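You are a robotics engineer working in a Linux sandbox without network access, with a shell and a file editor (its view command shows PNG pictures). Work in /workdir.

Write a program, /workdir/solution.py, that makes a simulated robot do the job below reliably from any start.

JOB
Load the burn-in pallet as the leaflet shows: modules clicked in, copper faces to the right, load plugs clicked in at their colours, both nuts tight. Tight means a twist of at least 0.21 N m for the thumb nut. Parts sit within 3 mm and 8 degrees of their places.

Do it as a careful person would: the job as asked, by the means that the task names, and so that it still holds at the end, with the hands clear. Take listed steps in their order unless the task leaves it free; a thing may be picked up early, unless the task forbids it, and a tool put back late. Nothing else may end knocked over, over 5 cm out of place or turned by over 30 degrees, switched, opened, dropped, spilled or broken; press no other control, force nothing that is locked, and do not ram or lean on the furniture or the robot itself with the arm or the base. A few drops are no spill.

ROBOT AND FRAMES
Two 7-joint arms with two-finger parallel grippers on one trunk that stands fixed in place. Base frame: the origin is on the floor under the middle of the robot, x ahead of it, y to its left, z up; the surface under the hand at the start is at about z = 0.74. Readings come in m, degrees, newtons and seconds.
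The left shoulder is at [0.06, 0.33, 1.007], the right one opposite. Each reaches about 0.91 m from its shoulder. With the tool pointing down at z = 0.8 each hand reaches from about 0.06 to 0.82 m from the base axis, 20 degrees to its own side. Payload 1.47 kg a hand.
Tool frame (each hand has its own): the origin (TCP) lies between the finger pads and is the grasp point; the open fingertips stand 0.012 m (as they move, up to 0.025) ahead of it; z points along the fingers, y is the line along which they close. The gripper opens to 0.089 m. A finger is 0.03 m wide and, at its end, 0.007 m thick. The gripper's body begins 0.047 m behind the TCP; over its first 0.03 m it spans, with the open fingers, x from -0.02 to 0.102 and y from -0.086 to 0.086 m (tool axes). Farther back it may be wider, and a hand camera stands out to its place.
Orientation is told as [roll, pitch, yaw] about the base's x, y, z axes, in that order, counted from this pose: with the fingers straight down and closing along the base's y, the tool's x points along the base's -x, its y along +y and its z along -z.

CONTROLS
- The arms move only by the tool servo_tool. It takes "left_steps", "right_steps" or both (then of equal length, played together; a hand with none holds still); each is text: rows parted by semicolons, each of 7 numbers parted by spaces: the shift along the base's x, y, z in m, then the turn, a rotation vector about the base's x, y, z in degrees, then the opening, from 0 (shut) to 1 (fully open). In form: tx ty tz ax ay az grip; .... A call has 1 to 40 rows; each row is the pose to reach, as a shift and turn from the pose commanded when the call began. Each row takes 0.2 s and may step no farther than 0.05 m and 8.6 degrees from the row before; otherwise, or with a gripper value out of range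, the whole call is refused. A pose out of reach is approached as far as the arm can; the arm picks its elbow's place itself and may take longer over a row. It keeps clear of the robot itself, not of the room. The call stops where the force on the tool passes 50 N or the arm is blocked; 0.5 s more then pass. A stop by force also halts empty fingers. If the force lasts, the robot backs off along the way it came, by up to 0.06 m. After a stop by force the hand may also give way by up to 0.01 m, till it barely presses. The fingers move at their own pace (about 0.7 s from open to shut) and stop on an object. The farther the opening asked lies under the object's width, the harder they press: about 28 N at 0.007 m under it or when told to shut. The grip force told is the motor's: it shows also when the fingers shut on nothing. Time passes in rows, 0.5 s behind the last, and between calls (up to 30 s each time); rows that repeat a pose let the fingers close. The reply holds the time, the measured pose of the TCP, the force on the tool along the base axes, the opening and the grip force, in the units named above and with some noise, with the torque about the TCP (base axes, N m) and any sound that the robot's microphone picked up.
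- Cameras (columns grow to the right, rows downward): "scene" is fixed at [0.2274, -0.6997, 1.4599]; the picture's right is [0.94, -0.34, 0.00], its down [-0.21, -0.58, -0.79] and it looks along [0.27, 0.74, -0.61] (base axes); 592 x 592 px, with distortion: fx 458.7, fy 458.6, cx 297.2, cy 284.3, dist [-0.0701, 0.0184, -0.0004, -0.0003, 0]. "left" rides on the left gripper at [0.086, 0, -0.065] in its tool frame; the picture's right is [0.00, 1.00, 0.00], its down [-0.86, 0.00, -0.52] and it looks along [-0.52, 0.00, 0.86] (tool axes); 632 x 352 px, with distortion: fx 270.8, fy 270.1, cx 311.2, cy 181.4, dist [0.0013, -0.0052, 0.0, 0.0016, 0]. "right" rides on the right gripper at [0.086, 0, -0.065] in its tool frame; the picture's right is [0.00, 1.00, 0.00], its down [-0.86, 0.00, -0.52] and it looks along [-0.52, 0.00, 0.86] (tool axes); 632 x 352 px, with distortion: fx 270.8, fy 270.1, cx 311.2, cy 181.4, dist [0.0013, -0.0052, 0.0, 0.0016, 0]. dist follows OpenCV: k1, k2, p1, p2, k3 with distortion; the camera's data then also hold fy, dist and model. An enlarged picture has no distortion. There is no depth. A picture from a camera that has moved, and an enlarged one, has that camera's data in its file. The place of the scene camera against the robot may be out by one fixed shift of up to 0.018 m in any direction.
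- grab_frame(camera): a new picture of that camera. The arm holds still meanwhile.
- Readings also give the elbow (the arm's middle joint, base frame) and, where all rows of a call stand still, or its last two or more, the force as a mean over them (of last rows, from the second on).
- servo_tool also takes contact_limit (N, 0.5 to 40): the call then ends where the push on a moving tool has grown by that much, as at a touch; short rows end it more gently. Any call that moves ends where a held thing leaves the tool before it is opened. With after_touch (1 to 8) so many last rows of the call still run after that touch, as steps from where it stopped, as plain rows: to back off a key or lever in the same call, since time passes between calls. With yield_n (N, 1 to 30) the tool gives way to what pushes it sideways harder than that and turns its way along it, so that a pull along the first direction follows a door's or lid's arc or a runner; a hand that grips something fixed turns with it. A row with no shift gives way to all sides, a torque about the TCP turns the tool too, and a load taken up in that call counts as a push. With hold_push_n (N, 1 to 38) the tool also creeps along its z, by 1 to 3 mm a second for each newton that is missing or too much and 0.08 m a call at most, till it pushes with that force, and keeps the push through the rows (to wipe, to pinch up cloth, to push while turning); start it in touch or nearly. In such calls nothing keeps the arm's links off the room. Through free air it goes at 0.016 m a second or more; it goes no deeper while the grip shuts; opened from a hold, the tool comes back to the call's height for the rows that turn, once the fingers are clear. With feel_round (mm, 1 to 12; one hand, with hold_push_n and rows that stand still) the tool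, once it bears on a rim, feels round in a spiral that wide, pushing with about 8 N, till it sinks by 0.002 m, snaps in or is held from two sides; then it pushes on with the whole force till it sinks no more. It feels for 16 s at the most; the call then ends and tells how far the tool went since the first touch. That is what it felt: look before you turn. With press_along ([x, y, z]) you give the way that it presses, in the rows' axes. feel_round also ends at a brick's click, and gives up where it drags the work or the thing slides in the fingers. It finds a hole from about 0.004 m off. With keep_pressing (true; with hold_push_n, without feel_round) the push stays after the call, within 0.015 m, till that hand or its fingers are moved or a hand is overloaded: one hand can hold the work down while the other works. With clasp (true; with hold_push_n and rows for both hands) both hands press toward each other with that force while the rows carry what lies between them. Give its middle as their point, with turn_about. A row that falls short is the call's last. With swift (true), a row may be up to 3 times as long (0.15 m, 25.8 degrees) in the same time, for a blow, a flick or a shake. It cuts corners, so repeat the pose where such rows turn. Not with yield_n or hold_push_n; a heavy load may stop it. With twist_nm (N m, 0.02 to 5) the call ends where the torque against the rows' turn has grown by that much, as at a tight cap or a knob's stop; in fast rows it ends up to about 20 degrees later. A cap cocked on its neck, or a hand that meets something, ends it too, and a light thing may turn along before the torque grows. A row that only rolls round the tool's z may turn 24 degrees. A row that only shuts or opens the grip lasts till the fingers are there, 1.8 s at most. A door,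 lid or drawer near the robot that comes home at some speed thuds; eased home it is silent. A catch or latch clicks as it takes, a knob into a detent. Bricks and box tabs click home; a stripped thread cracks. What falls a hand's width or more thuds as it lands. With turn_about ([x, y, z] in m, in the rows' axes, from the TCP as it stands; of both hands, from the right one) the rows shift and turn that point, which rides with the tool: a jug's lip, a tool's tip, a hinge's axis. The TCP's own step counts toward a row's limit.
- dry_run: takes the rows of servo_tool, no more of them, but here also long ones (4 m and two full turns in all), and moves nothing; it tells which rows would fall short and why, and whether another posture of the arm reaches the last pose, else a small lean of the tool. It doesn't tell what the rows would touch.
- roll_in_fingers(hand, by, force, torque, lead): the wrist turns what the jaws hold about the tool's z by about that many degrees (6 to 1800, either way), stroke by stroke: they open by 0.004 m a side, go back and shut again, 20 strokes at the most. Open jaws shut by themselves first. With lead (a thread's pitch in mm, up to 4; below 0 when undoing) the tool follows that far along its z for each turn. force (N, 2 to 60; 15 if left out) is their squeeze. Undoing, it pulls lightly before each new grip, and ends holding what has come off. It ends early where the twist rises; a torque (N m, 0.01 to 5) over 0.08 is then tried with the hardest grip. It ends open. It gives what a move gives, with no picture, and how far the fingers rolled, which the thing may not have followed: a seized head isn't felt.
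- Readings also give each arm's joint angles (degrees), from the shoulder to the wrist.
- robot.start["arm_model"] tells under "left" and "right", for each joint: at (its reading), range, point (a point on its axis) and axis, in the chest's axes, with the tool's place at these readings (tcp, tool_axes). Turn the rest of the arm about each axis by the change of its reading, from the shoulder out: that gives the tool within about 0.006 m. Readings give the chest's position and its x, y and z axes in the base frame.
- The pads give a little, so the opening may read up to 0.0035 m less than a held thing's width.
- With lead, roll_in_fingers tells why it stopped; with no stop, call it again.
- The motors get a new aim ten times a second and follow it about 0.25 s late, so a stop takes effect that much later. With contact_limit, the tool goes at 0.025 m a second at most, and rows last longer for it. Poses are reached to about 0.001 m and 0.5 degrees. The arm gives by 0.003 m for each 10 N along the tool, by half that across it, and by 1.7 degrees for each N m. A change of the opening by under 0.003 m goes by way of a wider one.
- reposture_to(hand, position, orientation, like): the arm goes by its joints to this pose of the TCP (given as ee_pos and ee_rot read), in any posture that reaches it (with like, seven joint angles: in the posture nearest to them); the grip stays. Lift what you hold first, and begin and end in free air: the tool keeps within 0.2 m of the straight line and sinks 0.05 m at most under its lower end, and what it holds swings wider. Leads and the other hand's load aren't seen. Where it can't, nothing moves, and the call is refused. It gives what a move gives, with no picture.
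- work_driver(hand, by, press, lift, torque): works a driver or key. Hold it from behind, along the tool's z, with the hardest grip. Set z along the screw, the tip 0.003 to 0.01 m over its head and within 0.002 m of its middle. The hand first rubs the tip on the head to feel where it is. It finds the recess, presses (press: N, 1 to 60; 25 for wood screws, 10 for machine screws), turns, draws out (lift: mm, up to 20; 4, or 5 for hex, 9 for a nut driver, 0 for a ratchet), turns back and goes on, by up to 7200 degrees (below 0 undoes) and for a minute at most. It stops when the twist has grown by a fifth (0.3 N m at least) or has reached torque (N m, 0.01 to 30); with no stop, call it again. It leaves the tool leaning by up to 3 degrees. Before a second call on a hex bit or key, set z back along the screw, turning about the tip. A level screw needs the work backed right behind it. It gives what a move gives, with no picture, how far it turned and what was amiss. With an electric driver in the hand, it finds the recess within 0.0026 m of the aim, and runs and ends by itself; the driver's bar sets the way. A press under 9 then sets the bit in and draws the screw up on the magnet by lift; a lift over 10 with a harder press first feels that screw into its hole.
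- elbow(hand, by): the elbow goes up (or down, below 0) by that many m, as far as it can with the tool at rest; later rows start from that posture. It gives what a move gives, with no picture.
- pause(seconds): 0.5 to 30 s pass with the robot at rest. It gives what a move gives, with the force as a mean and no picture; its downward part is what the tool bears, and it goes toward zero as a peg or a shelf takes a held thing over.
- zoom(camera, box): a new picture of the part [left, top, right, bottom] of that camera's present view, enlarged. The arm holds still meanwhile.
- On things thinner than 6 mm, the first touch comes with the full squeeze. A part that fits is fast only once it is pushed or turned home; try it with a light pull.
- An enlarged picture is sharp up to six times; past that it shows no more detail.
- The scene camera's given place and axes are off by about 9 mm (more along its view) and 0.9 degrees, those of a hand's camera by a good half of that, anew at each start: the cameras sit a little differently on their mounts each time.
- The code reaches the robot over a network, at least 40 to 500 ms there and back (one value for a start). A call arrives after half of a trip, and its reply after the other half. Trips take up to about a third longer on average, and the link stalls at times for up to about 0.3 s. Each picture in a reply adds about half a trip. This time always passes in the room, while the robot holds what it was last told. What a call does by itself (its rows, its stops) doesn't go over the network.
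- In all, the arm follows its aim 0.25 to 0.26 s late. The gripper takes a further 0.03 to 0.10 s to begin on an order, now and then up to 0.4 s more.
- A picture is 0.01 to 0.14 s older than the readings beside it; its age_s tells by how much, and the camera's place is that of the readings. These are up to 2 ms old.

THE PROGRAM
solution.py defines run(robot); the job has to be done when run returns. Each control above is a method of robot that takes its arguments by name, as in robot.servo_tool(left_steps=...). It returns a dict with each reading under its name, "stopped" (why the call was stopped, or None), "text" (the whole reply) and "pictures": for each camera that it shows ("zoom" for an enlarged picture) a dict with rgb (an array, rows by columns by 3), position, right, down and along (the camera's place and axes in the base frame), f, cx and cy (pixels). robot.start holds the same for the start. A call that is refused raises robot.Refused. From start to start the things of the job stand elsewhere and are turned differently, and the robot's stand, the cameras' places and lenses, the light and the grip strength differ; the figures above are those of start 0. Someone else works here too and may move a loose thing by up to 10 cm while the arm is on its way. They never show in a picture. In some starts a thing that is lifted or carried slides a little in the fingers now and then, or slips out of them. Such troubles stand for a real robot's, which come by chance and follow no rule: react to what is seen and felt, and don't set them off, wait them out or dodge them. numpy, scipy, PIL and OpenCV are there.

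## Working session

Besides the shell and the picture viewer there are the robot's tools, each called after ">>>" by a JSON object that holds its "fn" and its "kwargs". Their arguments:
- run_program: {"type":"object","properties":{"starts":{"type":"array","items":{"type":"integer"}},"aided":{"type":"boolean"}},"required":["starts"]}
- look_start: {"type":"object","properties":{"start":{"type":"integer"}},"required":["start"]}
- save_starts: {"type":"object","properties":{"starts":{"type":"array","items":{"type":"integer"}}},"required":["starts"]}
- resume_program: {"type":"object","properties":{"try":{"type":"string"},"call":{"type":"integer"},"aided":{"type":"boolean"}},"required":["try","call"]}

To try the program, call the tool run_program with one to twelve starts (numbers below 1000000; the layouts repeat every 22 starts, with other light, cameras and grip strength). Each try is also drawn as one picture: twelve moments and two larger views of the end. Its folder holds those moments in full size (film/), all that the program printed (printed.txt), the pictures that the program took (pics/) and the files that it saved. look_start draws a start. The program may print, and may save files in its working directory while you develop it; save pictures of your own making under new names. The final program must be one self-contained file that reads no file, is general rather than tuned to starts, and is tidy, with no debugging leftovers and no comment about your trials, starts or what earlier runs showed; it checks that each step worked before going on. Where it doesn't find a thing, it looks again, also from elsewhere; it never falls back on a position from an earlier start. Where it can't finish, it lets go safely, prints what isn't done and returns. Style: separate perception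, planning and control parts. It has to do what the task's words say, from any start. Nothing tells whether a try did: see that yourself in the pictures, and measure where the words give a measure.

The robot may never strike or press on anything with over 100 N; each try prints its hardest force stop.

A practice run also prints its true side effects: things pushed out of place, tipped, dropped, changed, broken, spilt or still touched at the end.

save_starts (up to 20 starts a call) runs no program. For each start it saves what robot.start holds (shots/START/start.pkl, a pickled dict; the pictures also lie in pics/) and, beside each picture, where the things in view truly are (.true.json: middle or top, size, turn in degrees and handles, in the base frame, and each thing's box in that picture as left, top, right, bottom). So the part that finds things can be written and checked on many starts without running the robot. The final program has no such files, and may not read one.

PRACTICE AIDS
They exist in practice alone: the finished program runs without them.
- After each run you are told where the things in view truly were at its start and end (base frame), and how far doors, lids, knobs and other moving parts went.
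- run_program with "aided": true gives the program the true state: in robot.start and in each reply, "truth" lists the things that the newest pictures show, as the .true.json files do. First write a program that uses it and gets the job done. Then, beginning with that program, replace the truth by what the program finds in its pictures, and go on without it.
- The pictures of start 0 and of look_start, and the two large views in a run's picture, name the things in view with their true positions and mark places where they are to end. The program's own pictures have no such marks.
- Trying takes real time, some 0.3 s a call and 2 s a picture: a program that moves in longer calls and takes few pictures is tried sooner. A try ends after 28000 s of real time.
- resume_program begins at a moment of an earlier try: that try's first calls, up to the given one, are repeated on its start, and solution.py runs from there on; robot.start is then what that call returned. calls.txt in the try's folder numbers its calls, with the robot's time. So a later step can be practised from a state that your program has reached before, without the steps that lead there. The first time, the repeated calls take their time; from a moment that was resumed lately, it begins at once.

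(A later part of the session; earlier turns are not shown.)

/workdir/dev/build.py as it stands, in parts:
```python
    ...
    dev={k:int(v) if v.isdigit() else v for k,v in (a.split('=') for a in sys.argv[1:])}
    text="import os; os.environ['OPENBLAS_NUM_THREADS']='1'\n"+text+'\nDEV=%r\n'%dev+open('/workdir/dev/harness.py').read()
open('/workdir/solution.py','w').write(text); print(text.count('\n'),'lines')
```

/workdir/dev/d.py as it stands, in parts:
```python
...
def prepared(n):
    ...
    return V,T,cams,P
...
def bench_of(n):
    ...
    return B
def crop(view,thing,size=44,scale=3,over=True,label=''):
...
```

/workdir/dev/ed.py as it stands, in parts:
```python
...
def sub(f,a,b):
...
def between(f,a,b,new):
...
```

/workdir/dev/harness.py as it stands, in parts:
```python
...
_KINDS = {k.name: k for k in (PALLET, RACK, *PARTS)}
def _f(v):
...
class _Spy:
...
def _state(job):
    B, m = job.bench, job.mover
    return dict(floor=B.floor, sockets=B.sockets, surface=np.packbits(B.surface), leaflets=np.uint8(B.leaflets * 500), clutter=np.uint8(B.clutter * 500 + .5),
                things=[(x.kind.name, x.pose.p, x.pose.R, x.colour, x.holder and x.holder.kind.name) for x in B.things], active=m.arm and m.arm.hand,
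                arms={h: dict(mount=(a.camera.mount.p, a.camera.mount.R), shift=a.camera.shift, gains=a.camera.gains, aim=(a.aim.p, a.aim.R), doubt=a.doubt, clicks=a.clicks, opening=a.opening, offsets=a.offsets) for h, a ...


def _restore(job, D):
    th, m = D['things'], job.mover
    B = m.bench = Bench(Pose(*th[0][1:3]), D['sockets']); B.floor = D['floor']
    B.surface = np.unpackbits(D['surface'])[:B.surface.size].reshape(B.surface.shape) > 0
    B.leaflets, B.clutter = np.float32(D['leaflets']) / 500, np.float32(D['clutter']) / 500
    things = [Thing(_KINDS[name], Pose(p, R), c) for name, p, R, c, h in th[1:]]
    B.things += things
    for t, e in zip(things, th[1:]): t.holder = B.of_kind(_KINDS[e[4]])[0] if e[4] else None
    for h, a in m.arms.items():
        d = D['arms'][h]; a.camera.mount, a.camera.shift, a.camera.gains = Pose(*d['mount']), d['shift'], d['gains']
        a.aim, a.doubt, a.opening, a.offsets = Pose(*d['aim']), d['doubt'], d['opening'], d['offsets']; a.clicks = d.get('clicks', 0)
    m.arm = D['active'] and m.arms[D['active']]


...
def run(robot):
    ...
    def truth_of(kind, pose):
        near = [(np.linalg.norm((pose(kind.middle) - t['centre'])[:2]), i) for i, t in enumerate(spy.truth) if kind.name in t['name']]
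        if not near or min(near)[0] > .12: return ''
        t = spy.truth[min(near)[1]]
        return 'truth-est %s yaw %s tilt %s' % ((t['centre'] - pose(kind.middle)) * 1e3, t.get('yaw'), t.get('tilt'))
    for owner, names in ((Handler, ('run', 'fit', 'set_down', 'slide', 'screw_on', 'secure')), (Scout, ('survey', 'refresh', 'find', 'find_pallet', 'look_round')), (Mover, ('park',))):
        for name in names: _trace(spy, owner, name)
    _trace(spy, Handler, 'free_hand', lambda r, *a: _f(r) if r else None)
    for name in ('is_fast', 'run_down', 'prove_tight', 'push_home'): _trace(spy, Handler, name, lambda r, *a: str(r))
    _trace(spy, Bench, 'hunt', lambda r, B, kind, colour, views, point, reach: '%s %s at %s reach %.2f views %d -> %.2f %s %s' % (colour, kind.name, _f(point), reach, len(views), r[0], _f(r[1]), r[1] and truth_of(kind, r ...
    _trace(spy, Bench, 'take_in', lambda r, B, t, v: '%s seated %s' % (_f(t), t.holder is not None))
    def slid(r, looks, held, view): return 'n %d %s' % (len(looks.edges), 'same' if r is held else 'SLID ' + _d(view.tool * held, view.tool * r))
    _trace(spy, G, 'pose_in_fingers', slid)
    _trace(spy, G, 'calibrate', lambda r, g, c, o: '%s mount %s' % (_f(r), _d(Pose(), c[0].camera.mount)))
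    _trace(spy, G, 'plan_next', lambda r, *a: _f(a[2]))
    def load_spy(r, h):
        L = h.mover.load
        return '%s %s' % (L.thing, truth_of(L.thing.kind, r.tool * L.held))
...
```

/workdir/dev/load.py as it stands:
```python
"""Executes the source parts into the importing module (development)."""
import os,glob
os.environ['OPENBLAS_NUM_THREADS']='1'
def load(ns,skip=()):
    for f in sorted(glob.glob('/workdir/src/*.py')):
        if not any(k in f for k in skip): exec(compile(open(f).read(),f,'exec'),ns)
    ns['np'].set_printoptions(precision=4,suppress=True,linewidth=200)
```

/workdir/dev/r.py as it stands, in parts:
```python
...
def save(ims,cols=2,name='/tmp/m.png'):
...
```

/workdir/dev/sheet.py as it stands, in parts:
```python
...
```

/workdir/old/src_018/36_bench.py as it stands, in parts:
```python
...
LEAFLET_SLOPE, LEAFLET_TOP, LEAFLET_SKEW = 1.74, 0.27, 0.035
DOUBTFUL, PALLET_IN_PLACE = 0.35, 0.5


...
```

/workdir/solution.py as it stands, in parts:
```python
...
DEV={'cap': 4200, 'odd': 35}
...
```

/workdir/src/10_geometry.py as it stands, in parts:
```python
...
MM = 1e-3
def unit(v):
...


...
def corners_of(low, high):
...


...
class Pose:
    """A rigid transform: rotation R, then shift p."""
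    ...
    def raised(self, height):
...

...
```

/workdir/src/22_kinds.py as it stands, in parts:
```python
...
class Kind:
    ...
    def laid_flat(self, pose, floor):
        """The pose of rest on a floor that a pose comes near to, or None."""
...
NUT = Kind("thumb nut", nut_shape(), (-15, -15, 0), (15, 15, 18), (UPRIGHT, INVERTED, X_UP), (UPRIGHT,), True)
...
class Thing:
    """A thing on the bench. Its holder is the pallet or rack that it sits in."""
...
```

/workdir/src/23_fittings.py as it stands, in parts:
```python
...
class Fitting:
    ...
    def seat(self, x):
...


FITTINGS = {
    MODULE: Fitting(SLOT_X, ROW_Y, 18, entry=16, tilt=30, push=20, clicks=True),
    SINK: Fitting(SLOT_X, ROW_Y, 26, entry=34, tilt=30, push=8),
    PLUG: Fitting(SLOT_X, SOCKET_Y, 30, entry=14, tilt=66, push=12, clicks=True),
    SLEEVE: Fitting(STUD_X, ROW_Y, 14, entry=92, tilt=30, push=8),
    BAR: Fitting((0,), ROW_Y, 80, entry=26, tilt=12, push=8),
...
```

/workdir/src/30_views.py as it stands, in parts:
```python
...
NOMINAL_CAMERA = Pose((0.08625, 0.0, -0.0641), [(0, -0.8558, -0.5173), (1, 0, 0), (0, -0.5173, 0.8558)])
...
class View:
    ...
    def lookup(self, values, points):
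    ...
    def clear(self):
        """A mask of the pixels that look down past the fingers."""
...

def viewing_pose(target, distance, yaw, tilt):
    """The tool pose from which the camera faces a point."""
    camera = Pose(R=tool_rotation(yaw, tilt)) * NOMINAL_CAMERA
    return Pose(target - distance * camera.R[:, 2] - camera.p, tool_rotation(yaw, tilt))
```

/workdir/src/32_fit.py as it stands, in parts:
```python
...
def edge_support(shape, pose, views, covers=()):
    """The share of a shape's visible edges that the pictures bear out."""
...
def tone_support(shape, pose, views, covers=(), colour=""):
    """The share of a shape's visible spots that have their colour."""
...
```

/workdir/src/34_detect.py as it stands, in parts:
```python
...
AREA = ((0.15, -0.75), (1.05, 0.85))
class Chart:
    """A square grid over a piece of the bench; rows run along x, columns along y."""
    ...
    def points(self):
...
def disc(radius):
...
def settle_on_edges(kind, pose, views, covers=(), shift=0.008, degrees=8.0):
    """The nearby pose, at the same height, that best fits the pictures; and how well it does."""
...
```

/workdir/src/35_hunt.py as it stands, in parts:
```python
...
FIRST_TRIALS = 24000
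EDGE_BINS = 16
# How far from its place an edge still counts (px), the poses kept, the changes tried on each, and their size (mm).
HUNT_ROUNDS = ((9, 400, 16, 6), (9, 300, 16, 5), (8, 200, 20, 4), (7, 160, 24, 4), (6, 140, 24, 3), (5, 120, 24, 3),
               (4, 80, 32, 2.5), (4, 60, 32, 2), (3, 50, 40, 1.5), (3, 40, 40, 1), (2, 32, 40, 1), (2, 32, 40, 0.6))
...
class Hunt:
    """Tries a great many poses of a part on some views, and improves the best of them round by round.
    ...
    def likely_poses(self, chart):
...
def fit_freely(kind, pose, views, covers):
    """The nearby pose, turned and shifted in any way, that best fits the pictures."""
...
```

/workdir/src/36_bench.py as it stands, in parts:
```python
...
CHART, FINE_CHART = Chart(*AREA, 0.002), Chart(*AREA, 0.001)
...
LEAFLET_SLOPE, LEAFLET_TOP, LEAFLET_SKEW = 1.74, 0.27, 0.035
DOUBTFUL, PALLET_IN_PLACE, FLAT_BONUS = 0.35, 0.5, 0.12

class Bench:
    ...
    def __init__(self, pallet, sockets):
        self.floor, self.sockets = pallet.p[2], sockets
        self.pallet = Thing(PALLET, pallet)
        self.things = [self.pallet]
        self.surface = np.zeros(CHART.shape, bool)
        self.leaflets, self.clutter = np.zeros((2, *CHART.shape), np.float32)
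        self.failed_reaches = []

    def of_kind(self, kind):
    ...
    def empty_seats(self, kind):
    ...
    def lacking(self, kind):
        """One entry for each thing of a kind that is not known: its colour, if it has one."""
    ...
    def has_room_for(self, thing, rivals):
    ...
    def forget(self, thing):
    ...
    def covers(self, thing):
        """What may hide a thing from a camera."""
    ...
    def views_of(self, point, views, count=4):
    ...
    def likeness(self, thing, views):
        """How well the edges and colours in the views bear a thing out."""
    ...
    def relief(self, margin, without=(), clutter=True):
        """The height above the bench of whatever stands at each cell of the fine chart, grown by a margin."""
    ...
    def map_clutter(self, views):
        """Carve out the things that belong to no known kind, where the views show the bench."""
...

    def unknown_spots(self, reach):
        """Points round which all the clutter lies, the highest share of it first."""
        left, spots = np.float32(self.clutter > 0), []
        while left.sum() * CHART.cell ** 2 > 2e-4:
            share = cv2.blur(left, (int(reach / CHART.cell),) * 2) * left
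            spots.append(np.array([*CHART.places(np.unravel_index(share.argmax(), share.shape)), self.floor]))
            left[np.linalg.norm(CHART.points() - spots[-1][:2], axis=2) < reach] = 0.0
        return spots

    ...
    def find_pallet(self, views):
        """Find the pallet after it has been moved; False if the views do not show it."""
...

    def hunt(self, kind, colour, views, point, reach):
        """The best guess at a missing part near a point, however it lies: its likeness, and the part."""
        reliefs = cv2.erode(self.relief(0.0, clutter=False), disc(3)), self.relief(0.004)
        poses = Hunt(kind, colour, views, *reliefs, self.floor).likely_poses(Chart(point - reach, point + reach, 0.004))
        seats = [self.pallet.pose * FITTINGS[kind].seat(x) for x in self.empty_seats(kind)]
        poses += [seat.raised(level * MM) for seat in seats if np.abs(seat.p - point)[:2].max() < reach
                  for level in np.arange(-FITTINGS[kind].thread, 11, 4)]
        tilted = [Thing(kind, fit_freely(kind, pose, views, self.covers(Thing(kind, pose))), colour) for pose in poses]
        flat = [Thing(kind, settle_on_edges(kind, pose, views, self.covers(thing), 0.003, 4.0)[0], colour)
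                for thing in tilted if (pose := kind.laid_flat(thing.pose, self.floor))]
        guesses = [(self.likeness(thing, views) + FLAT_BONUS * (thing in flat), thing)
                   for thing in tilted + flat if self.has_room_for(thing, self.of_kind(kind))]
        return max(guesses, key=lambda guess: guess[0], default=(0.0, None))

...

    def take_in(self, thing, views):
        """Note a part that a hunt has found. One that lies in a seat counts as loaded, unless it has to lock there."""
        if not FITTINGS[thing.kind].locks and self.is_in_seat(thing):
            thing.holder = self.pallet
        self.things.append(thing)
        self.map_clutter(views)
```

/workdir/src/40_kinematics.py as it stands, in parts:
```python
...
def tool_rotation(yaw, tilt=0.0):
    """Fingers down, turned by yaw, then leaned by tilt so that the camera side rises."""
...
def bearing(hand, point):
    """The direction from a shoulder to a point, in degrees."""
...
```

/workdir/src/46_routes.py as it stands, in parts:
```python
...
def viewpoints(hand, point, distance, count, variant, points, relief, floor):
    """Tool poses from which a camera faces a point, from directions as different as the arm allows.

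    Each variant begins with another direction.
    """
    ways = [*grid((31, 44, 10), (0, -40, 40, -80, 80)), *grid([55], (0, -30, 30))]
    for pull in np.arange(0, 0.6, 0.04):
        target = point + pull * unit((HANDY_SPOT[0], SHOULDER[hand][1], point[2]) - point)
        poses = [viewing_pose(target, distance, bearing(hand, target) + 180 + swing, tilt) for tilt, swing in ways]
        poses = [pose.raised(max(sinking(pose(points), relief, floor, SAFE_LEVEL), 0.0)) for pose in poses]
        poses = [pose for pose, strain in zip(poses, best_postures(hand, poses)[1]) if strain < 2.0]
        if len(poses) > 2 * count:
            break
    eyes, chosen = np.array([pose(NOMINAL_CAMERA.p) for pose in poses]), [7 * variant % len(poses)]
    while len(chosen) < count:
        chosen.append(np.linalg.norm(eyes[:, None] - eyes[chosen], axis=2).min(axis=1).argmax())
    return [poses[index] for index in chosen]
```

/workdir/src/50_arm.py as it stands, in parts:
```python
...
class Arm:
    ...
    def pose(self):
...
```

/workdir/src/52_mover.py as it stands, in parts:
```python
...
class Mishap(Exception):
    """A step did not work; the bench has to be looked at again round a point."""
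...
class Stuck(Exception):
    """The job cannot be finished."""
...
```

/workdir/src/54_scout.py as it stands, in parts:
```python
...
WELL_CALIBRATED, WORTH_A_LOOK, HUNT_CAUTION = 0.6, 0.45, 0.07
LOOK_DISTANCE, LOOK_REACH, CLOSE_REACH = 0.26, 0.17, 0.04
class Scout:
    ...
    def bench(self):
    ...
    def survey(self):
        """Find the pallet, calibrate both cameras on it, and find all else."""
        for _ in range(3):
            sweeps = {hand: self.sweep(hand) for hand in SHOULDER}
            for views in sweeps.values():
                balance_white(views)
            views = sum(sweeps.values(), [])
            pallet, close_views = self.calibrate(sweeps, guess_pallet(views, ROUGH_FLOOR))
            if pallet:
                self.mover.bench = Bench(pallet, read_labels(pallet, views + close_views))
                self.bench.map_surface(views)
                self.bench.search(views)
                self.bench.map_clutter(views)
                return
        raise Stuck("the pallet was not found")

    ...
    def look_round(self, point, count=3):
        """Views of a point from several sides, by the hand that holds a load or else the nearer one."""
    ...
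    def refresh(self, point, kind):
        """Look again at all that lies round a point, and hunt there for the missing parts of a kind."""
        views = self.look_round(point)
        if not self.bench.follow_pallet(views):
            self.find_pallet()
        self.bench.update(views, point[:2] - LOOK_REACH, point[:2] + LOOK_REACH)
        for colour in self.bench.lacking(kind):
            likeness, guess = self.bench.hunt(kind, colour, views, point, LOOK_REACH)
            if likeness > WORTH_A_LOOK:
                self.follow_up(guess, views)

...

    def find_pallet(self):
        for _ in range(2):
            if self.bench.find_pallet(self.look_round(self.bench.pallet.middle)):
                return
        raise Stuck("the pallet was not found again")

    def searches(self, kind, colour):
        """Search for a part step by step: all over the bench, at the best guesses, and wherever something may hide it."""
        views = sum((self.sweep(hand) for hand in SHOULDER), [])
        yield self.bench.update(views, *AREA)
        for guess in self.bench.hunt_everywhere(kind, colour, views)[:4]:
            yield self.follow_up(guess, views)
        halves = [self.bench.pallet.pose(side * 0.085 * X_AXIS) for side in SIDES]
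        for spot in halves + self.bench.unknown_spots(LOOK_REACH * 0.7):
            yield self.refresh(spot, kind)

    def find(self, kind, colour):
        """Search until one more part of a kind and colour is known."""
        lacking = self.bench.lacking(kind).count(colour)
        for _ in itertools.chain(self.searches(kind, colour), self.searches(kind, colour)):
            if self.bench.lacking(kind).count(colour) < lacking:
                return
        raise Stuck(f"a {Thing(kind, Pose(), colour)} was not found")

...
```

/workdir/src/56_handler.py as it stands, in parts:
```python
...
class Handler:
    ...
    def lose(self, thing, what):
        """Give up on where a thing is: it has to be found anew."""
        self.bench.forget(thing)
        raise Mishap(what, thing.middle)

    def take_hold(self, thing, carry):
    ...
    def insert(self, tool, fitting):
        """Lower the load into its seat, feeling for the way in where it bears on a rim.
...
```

View /tmp/m.png

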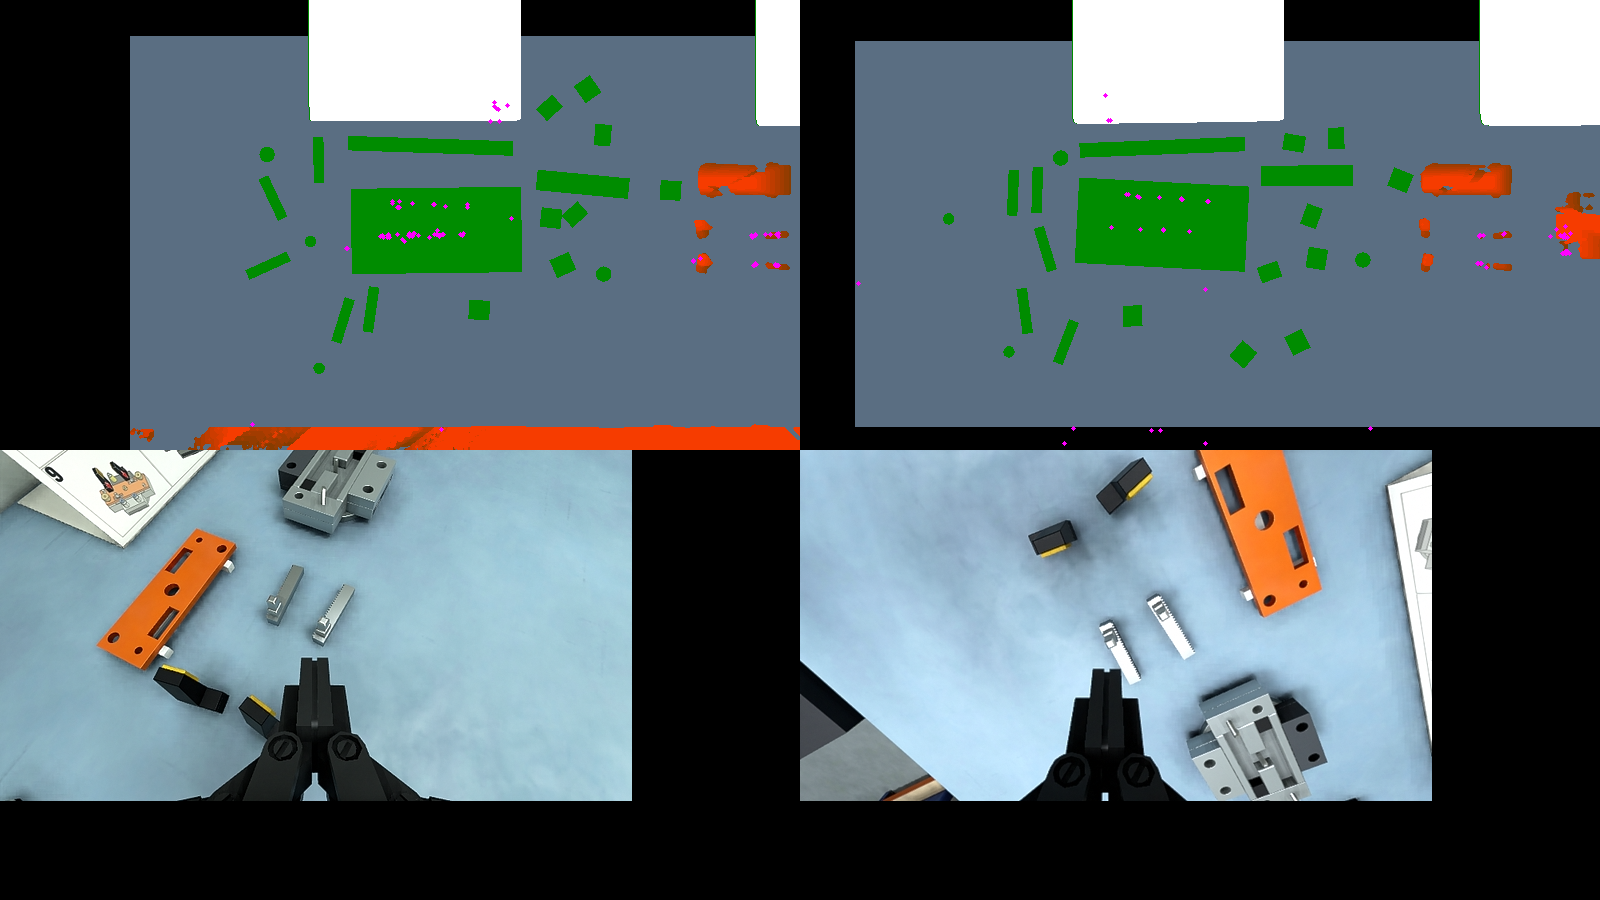

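```bash
cd /workdir; python3 - <<'E'
import sys; sys.path.insert(0,'dev')
from ed import *
sub('src/36_bench.py','DOUBTFUL, PALLET_IN_PLACE, FLAT_BONUS = 0.35, 0.5, 0.12','DOUBTFUL, PALLET_IN_PLACE = 0.35, 0.5\nFLAT_BONUS, FOREIGN_PENALTY, MISS_PENALTY = 0.12, 0.18, 0.04')
sub('src/36_bench.py','''        self.surface = np.zeros(CHART.shape, bool)
''','''        self.surface, self.foreign = np.zeros((2, *CHART.shape), bool)
''')
sub('src/36_bench.py','self.failed_reaches = []','self.failed_reaches, self.misses = [], []')
sub('src/36_bench.py','''    def unknown_spots(self, reach):''','''    def map_foreign(self):
        """Note where a part of the job is unlikely to land: off the bench, on a leaflet, or among the clutter as it is now."""
        self.foreign = cv2.dilate(np.uint8(~self.surface | (self.clutter > 0)), disc(0.02 / CHART.cell)) + self.leaflets > 0

    def unknown_spots(self, reach):''')
between('src/36_bench.py','    def hunt(self, kind, colour, views, point, reach):','    def take_in(','''    def merit(self, guess, views):
        """The likeness of a guess, less what speaks against its place."""
        misses = sum(np.linalg.norm(guess.middle - miss) < SAME_PLACE for miss in self.misses)
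        return self.likeness(guess, views) - FOREIGN_PENALTY * CHART.lookup(self.foreign, guess.middle) - MISS_PENALTY * misses

    def hunt(self, kind, colour, views, point, reach):
        """Guesses at a missing part near a point, however it lies, each with its merit."""
        reliefs = cv2.erode(self.relief(0.0, clutter=False), disc(3)), self.relief(0.004)
        poses = Hunt(kind, colour, views, *reliefs, self.floor).likely_poses(Chart(point - reach, point + reach, 0.004))
        seats = [self.pallet.pose * FITTINGS[kind].seat(x) for x in self.empty_seats(kind)]
        poses += [seat.raised(level * MM) for seat in seats if np.abs(seat.p - point)[:2].max() < reach
                  for level in np.arange(-FITTINGS[kind].thread, 11, 4)]
        tilted = [Thing(kind, fit_freely(kind, pose, views, self.covers(Thing(kind, pose))), colour) for pose in poses]
        flat = [Thing(kind, settle_on_edges(kind, pose, views, self.covers(thing), 0.003, 4.0)[0], colour)
                for thing in tilted if (pose := kind.laid_flat(thing.pose, self.floor))]
        return [(self.merit(thing, views) + FLAT_BONUS * (thing in flat), thing)
                for thing in tilted + flat if self.has_room_for(thing, self.of_kind(kind))]

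    def hunt_everywhere(self, kind, colour, views, reach=0.1):
        """Guesses at a missing part from all over the bench, each with its merit."""
        tiles = Chart(*AREA, 2 * reach).points().reshape(-1, 2) + reach
        tiles = [np.array([*tile, self.floor]) for tile in tiles if CHART.lookup(self.surface, tile + corners_of((-reach,) * 2, (reach,) * 2)).any()]
        return [guess for tile in tiles if len(self.views_of(tile, views)) > 1
                for guess in self.hunt(kind, colour, self.views_of(tile, views), tile, reach)]

''')
sub('src/35_hunt.py','EDGE_BINS = 16\n','EDGE_BINS = 16\nSAME_PLACE = 0.03\n')
s=open('src/35_hunt.py').read()
open('src/35_hunt.py','w').write(s.rstrip('\n')+'''


def best_guesses(guesses, least):
    """The things among some guesses (merit, thing) that have more than a least merit: one for each place, the best first."""
    things = []
    for merit, thing in sorted(guesses, key=lambda guess: -guess[0]):
        if merit > least and all(np.linalg.norm(thing.middle - other.middle) > SAME_PLACE for other in things):
            things.append(thing)
    return things
''')
sub('src/54_scout.py','''                self.bench.map_clutter(views)
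                return''','''                self.bench.map_clutter(views)
                self.bench.map_foreign()
                return''')
between('src/54_scout.py','''            likeness, guess = self.bench.hunt(kind, colour, views, point, LOOK_REACH)''','    def find_pallet(self):','''            for guess in best_guesses(self.bench.hunt(kind, colour, views, point, LOOK_REACH), WORTH_A_LOOK)[:2]:
                if self.follow_up(guess, views):
                    break

    def follow_up(self, guess, views):
        """Look at a guess from more sides, and take the part in if it is there; True if it is."""
        views = self.look_round(guess.middle) + self.bench.views_of(guess.middle, views, 2)
        found = best_guesses(self.bench.hunt(guess.kind, guess.colour, views, guess.middle, CLOSE_REACH), guess.kind.sure + HUNT_CAUTION)
        if found:
            self.bench.take_in(found[0], views)
        return bool(found)

''')
sub('src/54_scout.py','for guess in self.bench.hunt_everywhere(kind, colour, views)[:4]:','for guess in best_guesses(self.bench.hunt_everywhere(kind, colour, views), DOUBTFUL)[:5]:')
between('src/54_scout.py','''        for _ in itertools.chain(self.searches(kind, colour), self.searches(kind, colour)):''','        raise Stuck(f"a {Thing','''        for _ in range(2):
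            if any(self.bench.lacking(kind).count(colour) < lacking for _ in self.searches(kind, colour)):
                return
            self.bench.misses.clear()
''')
sub('src/56_handler.py','''        self.bench.forget(thing)
        raise Mishap(what, thing.middle)''','''        self.bench.forget(thing)
        self.bench.misses.append(thing.middle)
        raise Mishap(what, thing.middle)''')
sub('src/30_views.py','''def viewing_pose(target, distance, yaw, tilt):
    """The tool pose from which the camera faces a point."""
    camera = Pose(R=tool_rotation(yaw, tilt)) * NOMINAL_CAMERA
    return Pose(target - distance * camera.R[:, 2] - camera.p, tool_rotation(yaw, tilt))''','''def viewing_pose(target, distance, yaw, tilt, rise=0.0):
    """The tool pose from which the camera sees a point in the middle of its picture, or higher by a slope."""
    camera = Pose(R=tool_rotation(yaw, tilt)) * NOMINAL_CAMERA
    return Pose(target - camera(distance * unit((0, -rise, 1))), tool_rotation(yaw, tilt))''')
sub('src/46_routes.py','''bearing(hand, target) + 180 + swing, tilt) for tilt, swing in ways]''','''bearing(hand, target) + 180 + swing, tilt, ABOVE_FINGERS) for tilt, swing in ways]''')
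sub('src/46_routes.py','''1.08
''','''1.08
ABOVE_FINGERS = 0.13
''')
# harness
sub('dev/harness.py',"""'%s %s at %s reach %.2f views %d -> %.2f %s %s' % (colour, kind.name, _f(point), reach, len(views), r[0], _f(r[1]), r[1] and truth_of(kind, r[1].pose)))""",
"""'%s %s at %s reach %.2f views %d -> %s' % (colour, kind.name, _f(point), reach, len(views), ' | '.join('%.2f %s up %s %s' % (m, _f(t.middle), t.pose.R[2] * 100, truth_of(kind, t.pose)) for t in best_guesses(r, .3)[:3] for m in [m for m, u in r if u is t])))""")
sub('dev/harness.py',"surface=np.packbits(B.surface),","surface=np.packbits(B.surface), foreign=np.packbits(B.foreign),")
sub('dev/harness.py',"""    things = [Thing(_KINDS[name]""","""    first = _pickle.load(open('/workdir/runs/%s/state_%d.pkl' % (DEV['try'], min(int(p[6:-4]) for p in _os.listdir('/workdir/runs/' + DEV['try']) if p.startswith('state_'))), 'rb'))
    B.clutter, now = np.float32(first['clutter']) / 500, B.clutter; B.map_foreign(); B.clutter = now
    things = [Thing(_KINDS[name]""")
E
sed -n 1,200p src/50_arm.py; cat src/52_mover.py; cat dev/build.py; cat dev/t5.py
```

```text
# =============================================================================
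# Control: one arm
# =============================================================================

FULL_OPENING = 0.089
FAST, STEADY, FINE = 0.047, 0.008, 0.002
ROW_TURN, CALL_ROWS, CALL_TURN = 8.2, 40, 160.0
TREMOR_BY_STEP = ((FINE, STEADY, FAST), (0.0005, 0.0009, 0.0024))
STIFFNESS, LIGHT_TOUCH = 1400.0, 3.0
WHOLE_PICTURE = [0, 0, 632, 352]


class Arm:
    """Moves one hand through absolute poses and keeps its latest readings.

    Rows count from the commanded pose, which the robot does not tell. It is tracked as the aim, with
    a doubt (m) that says how much the readings, which tremble with each move, may correct it.
    """

    def __init__(self, robot, hand):
        self.robot, self.hand, self.camera = robot, hand, Camera()
        self.reply, self.offsets, self.clicks = robot.start, [], 0
        self.aim, self.doubt, self.opening = self.reading, 0.001, FULL_OPENING

    def _read(self, name):
        return self.reply[f"{self.hand}_{name}"]

    @property
    def reading(self):
        turned = Rotation.from_euler("xyz", self._read("ee_rot"), degrees=True).as_matrix()
        return Pose(self._read("ee_pos"), turned @ TOOL_DOWN)

    @property
    def offset(self):
        """What to add to the arm's readings so that they agree with its camera's places."""
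        return self.camera.shift + (np.median(self.offsets[-25:], axis=0) if self.offsets else 0.0)

    @property
    def pose(self):
        return self.reading.shifted(self.offset)

    @property
    def target(self):
        """The pose that the arm was last told to hold."""
        return self.aim.shifted(self.offset)

    @property
    def joints(self):
        return np.array(self._read("joint angles"))

    @property
    def is_twisted(self):
        """Whether the wrist has folded over the wrong way, so that it cannot follow the usual paths."""
        return self.joints[5] < best_postures(self.hand, [self.pose])[0][0, 5] - 70

    @property
    def width(self):
        return self._read("gripper_width")

    @property
    def force(self):
        return np.array(self.reply.get(f"{self.hand}_mean force") or self._read("force"))

    @property
    def stopped(self):
        return self.reply["stopped"] or ""

    def _note(self, reply):
        """Keep a reply, and count the catches that were heard to take, less those heard to let go."""
        self.reply, heard = reply, str(reply.get("heard", ""))
        self.clicks += heard.count("snap") + heard.count("click") - heard.count("pop")

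    def _servo(self, poses, **options):
        grip = np.clip(self.opening / FULL_OPENING, 0.0, 1.0)
        rows = [(*(pose.p - self.aim.p), *rotation_vector(pose.R @ self.aim.R.T), grip) for pose in poses]
        text = "; ".join(" ".join(f"{value:.5f}" for value in row) for row in rows)
        self._note(self.robot.servo_tool(**{f"{self.hand}_steps": text}, **options))

    def _track(self, path):
        """Update the aim after a call along a path; True if the hand got to its end."""
        distance, angle = path[-1].gap(self.reading)
        if "on the row's line" in self.stopped:
            self.aim, self.doubt = nearest_on(path, self.reading.p), np.hypot(self.doubt, 0.0005)
            return False
        if self.stopped or distance > 0.012 + 2 * self.doubt or angle > 3.0:
            self.aim, self.doubt = self.reading, 0.004
            return False
        steps = [max(shift, 0.004 * degrees) for shift, degrees in map(Pose.gap, path, path[1:])]
        tremor = np.interp(max([step for step in steps if step > 1e-4][-3:], default=FAST), *TREMOR_BY_STEP)
        trust = self.doubt ** 2 / (self.doubt ** 2 + tremor ** 2 + (np.linalg.norm(self.force) / STIFFNESS) ** 2 / 2)
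        self.aim, self.doubt = path[-1].toward(self.reading, trust), np.hypot(self.doubt * np.sqrt(1 - trust), 0.0001)
        return True

    def follow(self, path, step=FAST, **options):
        """Move through the poses of a path; True if the hand arrived."""
        rows = [pose.shifted(-self.offset) for pose in path]
        while rows:
            rows = evenly_spaced([self.aim, *rows], step, ROW_TURN)
            call = list(itertools.takewhile(lambda pose: self.aim.gap(pose)[1] < CALL_TURN, rows[:CALL_ROWS]))
            rows = rows[len(call):]
            self._servo(call, **options)
            if not self._track([self.aim, *call]):
                return False
        return True

    def creep(self, path, force=LIGHT_TOUCH):
        """Move slowly through the poses of a path; False if something was met on the way."""
        return self.follow(path, 0.005, contact_limit=force)

    def jump(self, pose):
        """Go to a pose by the joints, into the easiest posture; False if the robot refuses."""
        aim = pose.shifted(-self.offset)
        angles = Rotation.from_matrix(aim.R @ TOOL_DOWN).as_euler("xyz", degrees=True)
        try:
            self._note(self.robot.reposture_to(hand=self.hand, position=aim.p.tolist(), orientation=angles.tolist(),
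                                               like=best_postures(self.hand, [pose])[0][0].tolist()))
        except self.robot.Refused:
            return False
        self.doubt = 0.0002
        return self._track([aim, aim])

    def set_fingers(self, opening):
        self.opening = opening
        self._servo([self.aim] * 2)

    def feel_round(self, force):
        """Feel for the way down past a rim, push on with a force, then ease off."""
        self._servo([self.aim] * 3, hold_push_n=force, press_along=[0, 0, -1], feel_round=4)
        if "the measured one" in self.stopped:
            self.aim, self.doubt = self.reading, 0.0007
        else:
            self.aim, self.doubt = Pose(self.reading.p - self.force / STIFFNESS, self.aim.R), 0.0015
            self.follow([Pose(self.pose.p, self.aim.R)], STEADY)

    def push(self, force):
        """Push down a short way, until a force is met."""
        self.creep([self.target.raised(-FINE * k) for k in range(1, 9)], force)

    def bear_down(self):
        """Change any pull on the load into a light push, so that opening the fingers does not lift it."""
        self.follow([self.target.raised(min(self.force[2] - 1.5, 0.0) / STIFFNESS)], FINE / 2)

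    def roll(self, degrees, torque):
        """Turn a nut along its thread; returns how far the fingers rolled, and whether they met the torque."""
        self._note(self.robot.roll_in_fingers(hand=self.hand, by=degrees, force=15, torque=torque,
                                              lead=float(np.sign(degrees)) * THREAD_PITCH))
        self.aim, self.doubt, self.opening = self.reading, 0.001, self.width
        return abs(float(self.reply.get("fingers rolled", 0.0))), "torque asked for" in self.stopped

    def twist(self, torque):
        """Turn clockwise with the hardest grip until it is met, then wind up; True once the hand holds a torque at rest."""
        self.set_fingers(0.0)
        self._servo([self.aim.turned(turn(Z_AXIS, -degrees)) for degrees in range(1, 21)], twist_nm=torque)
        for _ in range(10):
            if self._read("ft_torque")[2] < torque:
                self._servo([self.aim.turned(turn(Z_AXIS, -0.25))] * 2)
        self.aim, self.doubt = self.reading, 0.001
        return self._read("ft_torque")[2] >= torque

    def look(self):
        view = View(self.robot.zoom(camera=self.hand, box=WHOLE_PICTURE)["pictures"]["zoom"], self.camera, self.width)
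        self.offsets.append(view.tool.p - self.camera.shift - self.reading.p)
        return view
# =============================================================================
# Control: getting about
# =============================================================================


class Mishap(Exception):
    """A step did not work; the bench has to be looked at again round a point."""

    def __init__(self, what, where):
        super().__init__(what)
        self.where = np.array(where)


class Stuck(Exception):
    """The job cannot be finished."""


@dataclass
class Load:
    """A part in the fingers: its width, its pose in the tool frame, and how it looks to the hand's camera."""
    thing: Thing
    width: float
    held: Pose
    looks: Shape


class Mover:
    """Takes one hand at a time about the bench, with its load, while the other is parked."""

    def __init__(self, robot):
        self.arms = {hand: Arm(robot, hand) for hand in SHOULDER}
        self.arm = self.bench = self.load = None

    def surroundings(self):
        """The points that ride with the tool, the relief that they have to clear, and its floor."""
        arm, load = self.arm, self.load
        points = hand_points(round(max(arm.opening, arm.width), 3), round(arm.width, 3))
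        if load:
            points = np.vstack([points, load.held(part_points(load.thing.kind))])
        if not self.bench:
            return points, np.zeros(FINE_CHART.shape), ROUGH_FLOOR
        return points, self.bench.relief(ROUTE_MARGIN, without=[load.thing] if load else []), self.bench.floor

    def use(self, hand):
        if self.arm is not self.arms[hand]:
            self.park()
            self.arm = self.arms[hand]
        return self.arm

    def park(self):
        if self.arm:
            self._cross(PARKED[self.arm.hand])
            self.arm.jump(PARKED[self.arm.hand])
            self.arm = None

    def check_load(self):
        """Note where the load is now, or raise a mishap if it has left the fingers."""
        load = self.load
        if load:
            load.thing.pose = self.arm.pose * load.held
            if self.arm.width < load.width - 0.006:
                self.load = None
                self.bench.forget(load.thing)
                raise Mishap(f"the {load.thing} slipped out of the fingers", load.thing.middle)

    def _cross(self, goal):
        """Go over everything toward a pose; returns the pose reached, or None if the arm fell short."""
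        arm = self.arm
        path = plan_route(arm.hand, arm.target, arm.joints[6], goal, *self.surroundings())
        arrived = arm.follow(path + path[-1:])
        self.check_load()
        return path[-1] if arrived else None

    def go(self, goal):
        """Go to a pose in free air, feeling the way where that lies low."""
        arm = self.arm
        reached = self._cross(goal)
        if not reached or (arm.is_twisted and not self.load):
            self.park()
            reached = self.use(arm.hand) and self._cross(goal)
        if not reached or (reached.gap(goal)[0] > 0.001 and not arm.creep([goal, goal])):
            self.check_load()
            self.rise()
            raise Mishap("the way is blocked", goal.p)
        self.check_load()

    def hover(self, tool, least=HOVER):
        """Go to just above a pose."""
        self.go(hover_over(tool, *self.surroundings(), least))

    def rise(self, least=0.0):
        """Go straight up until hand and load are clear of everything."""
        start = self.arm.target
        top = hover_over(start, *self.surroundings(), least)
        self.arm.follow([start.toward(top, 0.004 / max(top.p[2] - start.p[2], 0.004)), top, top], STEADY)
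        self.check_load()

    def reach_in(self, stop):
        """Feel the way from above to a stop with the fingers open; True if they got there."""
        arm, gate, way = self.arm, stop.gate, unit(stop.way_out)
        arm.creep([gate.raised(arm.target.p[2] - gate.p[2]), gate, *(stop.tool.shifted(FINE * k * way) for k in (3, 2, 1, 0))])
        return dot(arm.pose.p - stop.tool.p, way) < 0.0035

    def withdraw(self, stop):
        """Open the fingers, draw them off the part at a stop, and rise."""
        arm, self.load = self.arm, None
        arm.set_fingers(stop.opening)
        if stop.way_out[:2].any():
            way = unit(stop.way_out)
            arm.follow([arm.target.shifted(way * max(dot(stop.gate.p - arm.target.p, way), 0.0))], STEADY)
        self.rise(HOVER)

    def look_from(self, pose):
        self.go(pose)
        return self.arm.look()
"""build.py [final | key=value ...]: joins the source parts into solution.py (with the harness unless final)."""
import glob,sys
text='\n\n'.join(open(f).read().rstrip()+'\n' for f in sorted(glob.glob('/workdir/src/*.py')))
if sys.argv[1:]!=['final']:
    dev={k:int(v) if v.isdigit() else v for k,v in (a.split('=') for a in sys.argv[1:])}
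    text="import os; os.environ['OPENBLAS_NUM_THREADS']='1'\n"+text+'\nDEV=%r\n'%dev+open('/workdir/dev/harness.py').read()
open('/workdir/solution.py','w').write(text); print(text.count('\n'),'lines')
from d import *
ims=[]
for n in eval(sys.argv[1]):
    V,T,cams=data(n);S=V[:6]+V[10:16];t0=time.time()
    for i in (0,10): balance_white(V[i:i+6])
    G=guess_pallet(S,ROUGH_FLOOR);r=[]
    for i in (0,10):
        p,s=calibrate(G,V[i+6:i+10],V[i:i+6]);r.append((p,s));G=[p]
    P=r[0][0].toward(r[1][0],.5)
    for (p,s),c in zip(r,cams.values()): c.shift=P.p-p.p
    B=Bench(P,read_labels(P,V));t1=time.time();B.map_surface(S);F=[];add=B.add;B.add=lambda f,v,c:(lambda f:(F.extend(f),add(f,v,c)))(list(f));B.search(S);del B.add;t2=time.time();B.map_clutter(S)
    t=[t for t in T if t['name']=='burn-in pallet'][0]
    print('layout',n,'%.2f %.2f'%(r[0][1],r[1][1]),round(wrap(P.yaw-t['yaw']),1),[c[0] for c in sorted(B.sockets,key=B.sockets.get)],'missing',[(k.name,B.lacking(k)) for k in (RACK,*PARTS) if B.lacking(k)],'t %.0f %.0f %.0f'%(t1-t0,t2-t1,time.time()-t2))
    o=[]
    for kind in (RACK,*PARTS):
        ok=[m for m,t in F if t.kind is kind and t in B.things];bad=[m for m,t in F if t.kind is kind and not any(t.overlaps(x) for x in B.things if x.kind is kind)]
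        o.append('%s %.2f/%.2f'%(kind.name.split()[-1],min(ok+[1]),max(bad+[0])))
    print('    ',' '.join(o),'racked',[('%.2f'%m) for m,t in B.racked_plugs(S)])
    for t in T:
        d,x=min(((np.linalg.norm((x.middle-t['centre'])[:2]),x) for x in B.things),key=lambda e:e[0])
        if d>.002 or x.kind.name not in t['name'] or x.colour not in t['name'] or (x.kind is MODULE and abs(wrap(x.pose.yaw-t['yaw']))>2): print('     ??',t['name'],t['centre'],t['yaw'],x,x.middle,x.pose.yaw)
    pickle.dump(dict(floor=B.floor,sockets=B.sockets,surface=B.surface,leaflets=B.leaflets,clutter=B.clutter,things=[(x.kind.name,x.pose.p,x.pose.R,x.colour,x.holder is not None) for x in B.things]),open('/workdir/data/bench%d.pkl'%n,'wb'))
```

```bash
cd /workdir/dev; (python3 t5.py "range(0,10)" > /tmp/a.txt 2>&1 & python3 t5.py "range(10,20)" > /tmp/b.txt 2>&1; wait); cat /tmp/a.txt /tmp/b.txt | cut -c1-170
```

```text
layout 0 0.82 0.85 0.0 ['w', 'y', 'o', 'r', 'b'] missing [('load plug', ['orange'])] t 9 35 2
     rack 0.89/0.00 module 0.76/0.52 sink 0.77/0.21 plug 0.63/0.57 sleeve 0.80/0.43 bar 0.87/0.00 nut 0.67/0.32 racked ['0.14', '0.23', '0.79', '0.22', '0.17']
layout 1 0.79 0.83 0.1 ['w', 'y', 'o', 'r', 'b'] missing [] t 17 33 3
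     rack 0.64/0.18 module 0.68/0.32 sink 0.70/0.19 plug 0.54/0.58 sleeve 0.84/0.73 bar 0.88/0.00 nut 0.55/0.25 racked ['0.11', '0.65', '0.54', '0.58', '0.70']
layout 2 0.84 0.85 -0.3 ['w', 'y', 'o', 'r', 'b'] missing [] t 12 34 3
     rack 0.78/0.00 module 0.82/0.22 sink 0.74/0.25 plug 0.55/0.41 sleeve 0.98/0.78 bar 0.94/0.00 nut 0.66/0.45 racked ['0.84', '0.16', '0.14', '0.19', '0.83']
layout 3 0.85 0.86 0.0 ['w', 'y', 'o', 'r', 'b'] missing [] t 11 34 3
     rack 0.89/0.00 module 0.73/0.54 sink 0.63/0.25 plug 0.61/0.42 sleeve 0.87/0.44 bar 0.88/0.00 nut 0.63/0.27 racked ['0.14', '0.20', '0.78', '0.19', '0.15']
layout 4 0.82 0.85 -0.4 ['w', 'y', 'o', 'r', 'b'] missing [('load plug', ['orange'])] t 8 32 2
     rack 0.85/0.00 module 0.81/0.36 sink 0.79/0.16 plug 0.67/0.40 sleeve 0.85/0.49 bar 0.88/0.00 nut 0.69/0.31 racked ['0.21', '0.13', '0.20', '0.78', '0.20']
layout 5 0.84 0.85 -0.3 ['w', 'y', 'o', 'r', 'b'] missing [] t 9 36 2
     rack 0.93/0.00 module 0.85/0.24 sink 0.80/0.23 plug 0.56/0.37 sleeve 0.99/0.74 bar 0.92/0.00 nut 0.63/0.37 racked ['0.07', '0.10', '0.12', '0.12', '0.11']
layout 6 0.85 0.81 0.0 ['w', 'y', 'o', 'r', 'b'] missing [] t 9 33 3
     rack 0.89/0.20 module 0.83/0.20 sink 0.73/0.19 plug 0.59/0.38 sleeve 0.96/0.73 bar 0.88/0.00 nut 0.55/0.31 racked ['0.04', '0.20', '0.59', '0.65', '0.11']
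layout 7 0.87 0.81 -0.5 ['w', 'y', 'o', 'r', 'b'] missing [] t 9 30 2
     rack 0.82/0.00 module 0.82/0.40 sink 0.70/0.23 plug 0.65/0.47 sleeve 0.86/0.75 bar 0.90/0.00 nut 0.71/0.28 racked ['0.10', '0.85', '0.19', '0.18', '0.77']
layout 8 0.85 0.85 -0.5 ['w', 'y', 'o', 'r', 'b'] missing [] t 9 33 2
     rack 0.94/0.00 module 0.82/0.22 sink 0.74/0.21 plug 0.62/0.41 sleeve 0.97/0.48 bar 0.89/0.00 nut 0.68/0.37 racked ['0.08', '0.09', '0.14', '0.11', '0.11']
layout 9 0.83 0.83 0.1 ['w', 'y', 'o', 'r', 'b'] missing [] t 9 25 1
     rack 0.86/0.00 module 0.75/0.29 sink 0.75/0.20 plug 0.65/0.45 sleeve 0.90/0.51 bar 0.87/0.00 nut 0.66/0.31 racked ['0.82', '0.68', '0.20', '0.12', '0.13']
layout 10 0.85 0.84 -0.5 ['w', 'y', 'o', 'r', 'b'] missing [] t 9 36 2
     rack 0.83/0.00 module 0.79/0.23 sink 0.68/0.22 plug 0.62/0.42 sleeve 0.96/0.75 bar 0.90/0.00 nut 0.63/0.32 racked ['0.11', '0.12', '0.62', '0.64', '0.82']
layout 11 0.85 0.86 0.3 ['w', 'y', 'o', 'r', 'b'] missing [] t 17 34 3
     rack 0.96/0.00 module 0.84/0.53 sink 0.75/0.27 plug 0.64/0.38 sleeve 0.94/0.43 bar 0.90/0.00 nut 0.66/0.33 racked ['0.22', '0.19', '0.19', '0.14', '0.16']
layout 12 0.83 0.80 0.0 ['w', 'y', 'o', 'r', 'b'] missing [] t 11 34 2
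     rack 0.88/0.00 module 0.75/0.26 sink 0.74/0.23 plug 0.63/0.37 sleeve 0.96/0.50 bar 0.87/0.00 nut 0.70/0.32 racked ['0.15', '0.79', '0.19', '0.63', '0.11']
layout 13 0.85 0.86 -0.1 ['w', 'y', 'o', 'r', 'b'] missing [('heat sink', [''])] t 9 33 2
     rack 0.88/0.00 module 0.78/0.28 sink 0.78/0.14 plug 0.59/0.36 sleeve 0.89/0.51 bar 0.94/0.00 nut 0.62/0.28 racked ['0.13', '0.19', '0.79', '0.59', '0.17']
     ?? heat sink [0.326, -0.258, 0.767] 24.0 heat sink [ 0.4123 -0.1252  0.7663] 137.2350575740514
layout 14 0.85 0.85 0.3 ['w', 'y', 'o', 'r', 'b'] missing [] t 10 33 2
     rack 0.79/0.22 module 0.78/0.44 sink 0.73/0.22 plug 0.60/0.43 sleeve 0.89/0.53 bar 0.91/0.00 nut 0.60/0.33 racked ['0.07', '0.13', '0.60', '0.65', '0.82']
layout 15 0.86 0.80 0.4 ['w', 'y', 'o', 'r', 'b'] missing [] t 11 33 3
     rack 0.87/0.00 module 0.77/0.22 sink 0.61/0.15 plug 0.58/0.39 sleeve 0.90/0.48 bar 0.87/0.00 nut 0.62/0.27 racked ['0.12', '0.10', '0.22', '0.59', '0.09']
layout 16 0.82 0.83 0.1 ['w', 'y', 'o', 'r', 'b'] missing [] t 11 36 2
     rack 0.85/0.00 module 0.77/0.25 sink 0.67/0.23 plug 0.62/0.43 sleeve 0.93/0.43 bar 0.88/0.00 nut 0.66/0.30 racked ['0.08', '0.17', '0.63', '0.22', '0.83']
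layout 17 0.84 0.85 -0.2 ['w', 'y', 'o', 'r', 'b'] missing [] t 8 29 2
     rack 0.97/0.00 module 0.82/0.37 sink 0.73/0.29 plug 0.63/0.37 sleeve 0.94/0.48 bar 0.85/0.00 nut 0.69/0.38 racked ['0.08', '0.12', '0.12', '0.10', '0.05']
layout 18 0.87 0.84 -0.5 ['w', 'y', 'o', 'r', 'b'] missing [('power module', [''])] t 8 32 2
     rack 0.92/0.00 module 0.87/0.20 sink 0.74/0.23 plug 0.62/0.41 sleeve 0.98/0.33 bar 0.88/0.00 nut 0.73/0.36 racked ['0.25', '0.84', '0.21', '0.23', '0.20']
     ?? power module [0.314, 0.348, 0.761] -39.0 sleeve [0.3654 0.2768 0.7725] 0.0
layout 19 0.83 0.82 -0.3 ['w', 'y', 'o', 'r', 'b'] missing [] t 9 26 1
     rack 0.92/0.00 module 0.80/0.31 sink 0.61/0.23 plug 0.59/0.37 sleeve 0.92/0.49 bar 0.91/0.00 nut 0.62/0.29 racked ['0.16', '0.81', '0.16', '0.14', '0.11']
```

```bash
cd /workdir/dev; cat > w6.py <<'E'
from d import *
ims=[]
for n in range(0,20):
    V,T,cams,P=prepared(n);S=V[:6]+V[10:16];B=bench_of(n);o=[]
    for t in B.of_kind(NUT):
        near=B.views_of(t.middle,S);c=B.covers(t)
        o.append('e %.2f t %.2f n %d'%(edge_support(NUT.shape,t.pose,near,c),tone_support(NUT.shape,t.pose,near,c),len(near)))
        if n in(1,6): ims+=[crop(v,t,22,7) for v in near]
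    print(n,o)
from r import save
save(ims,4)
E
python3 w6.py
```

```text
0 ['e 0.72 t 1.00 n 4', 'e 0.68 t 0.97 n 4']
1 ['e 0.64 t 1.00 n 3', 'e 0.55 t 1.00 n 4']
2 ['e 0.76 t 0.97 n 4', 'e 0.66 t 1.00 n 4']
3 ['e 0.64 t 1.00 n 4', 'e 0.63 t 1.00 n 4']
4 ['e 0.71 t 1.00 n 2', 'e 0.69 t 1.00 n 2']
5 ['e 0.77 t 0.94 n 4', 'e 0.74 t 0.85 n 4']
6 ['e 0.69 t 0.79 n 4', 'e 0.55 t 1.00 n 3']
7 ['e 0.75 t 1.00 n 4', 'e 0.77 t 0.93 n 4']
8 ['e 0.75 t 0.97 n 4', 'e 0.76 t 0.89 n 4']
9 ['e 0.67 t 1.00 n 3', 'e 0.66 t 1.00 n 4']
10 ['e 0.75 t 1.00 n 4', 'e 0.76 t 0.84 n 4']
11 ['e 0.72 t 1.00 n 3', 'e 0.66 t 1.00 n 4']
12 ['e 0.71 t 1.00 n 4', 'e 0.70 t 1.00 n 4']
13 ['e 0.68 t 1.00 n 4', 'e 0.63 t 1.00 n 3']
14 ['e 0.68 t 0.94 n 4', 'e 0.75 t 0.81 n 4']
15 ['e 0.64 t 1.00 n 4', 'e 0.63 t 1.00 n 4']
16 ['e 0.68 t 1.00 n 2', 'e 0.67 t 0.97 n 4']
17 ['e 0.72 t 1.00 n 4', 'e 0.69 t 1.00 n 4']
18 ['e 0.76 t 0.97 n 4', 'e 0.75 t 0.97 n 4']
19 ['e 0.70 t 1.00 n 4', 'e 0.63 t 1.00 n 2']
```

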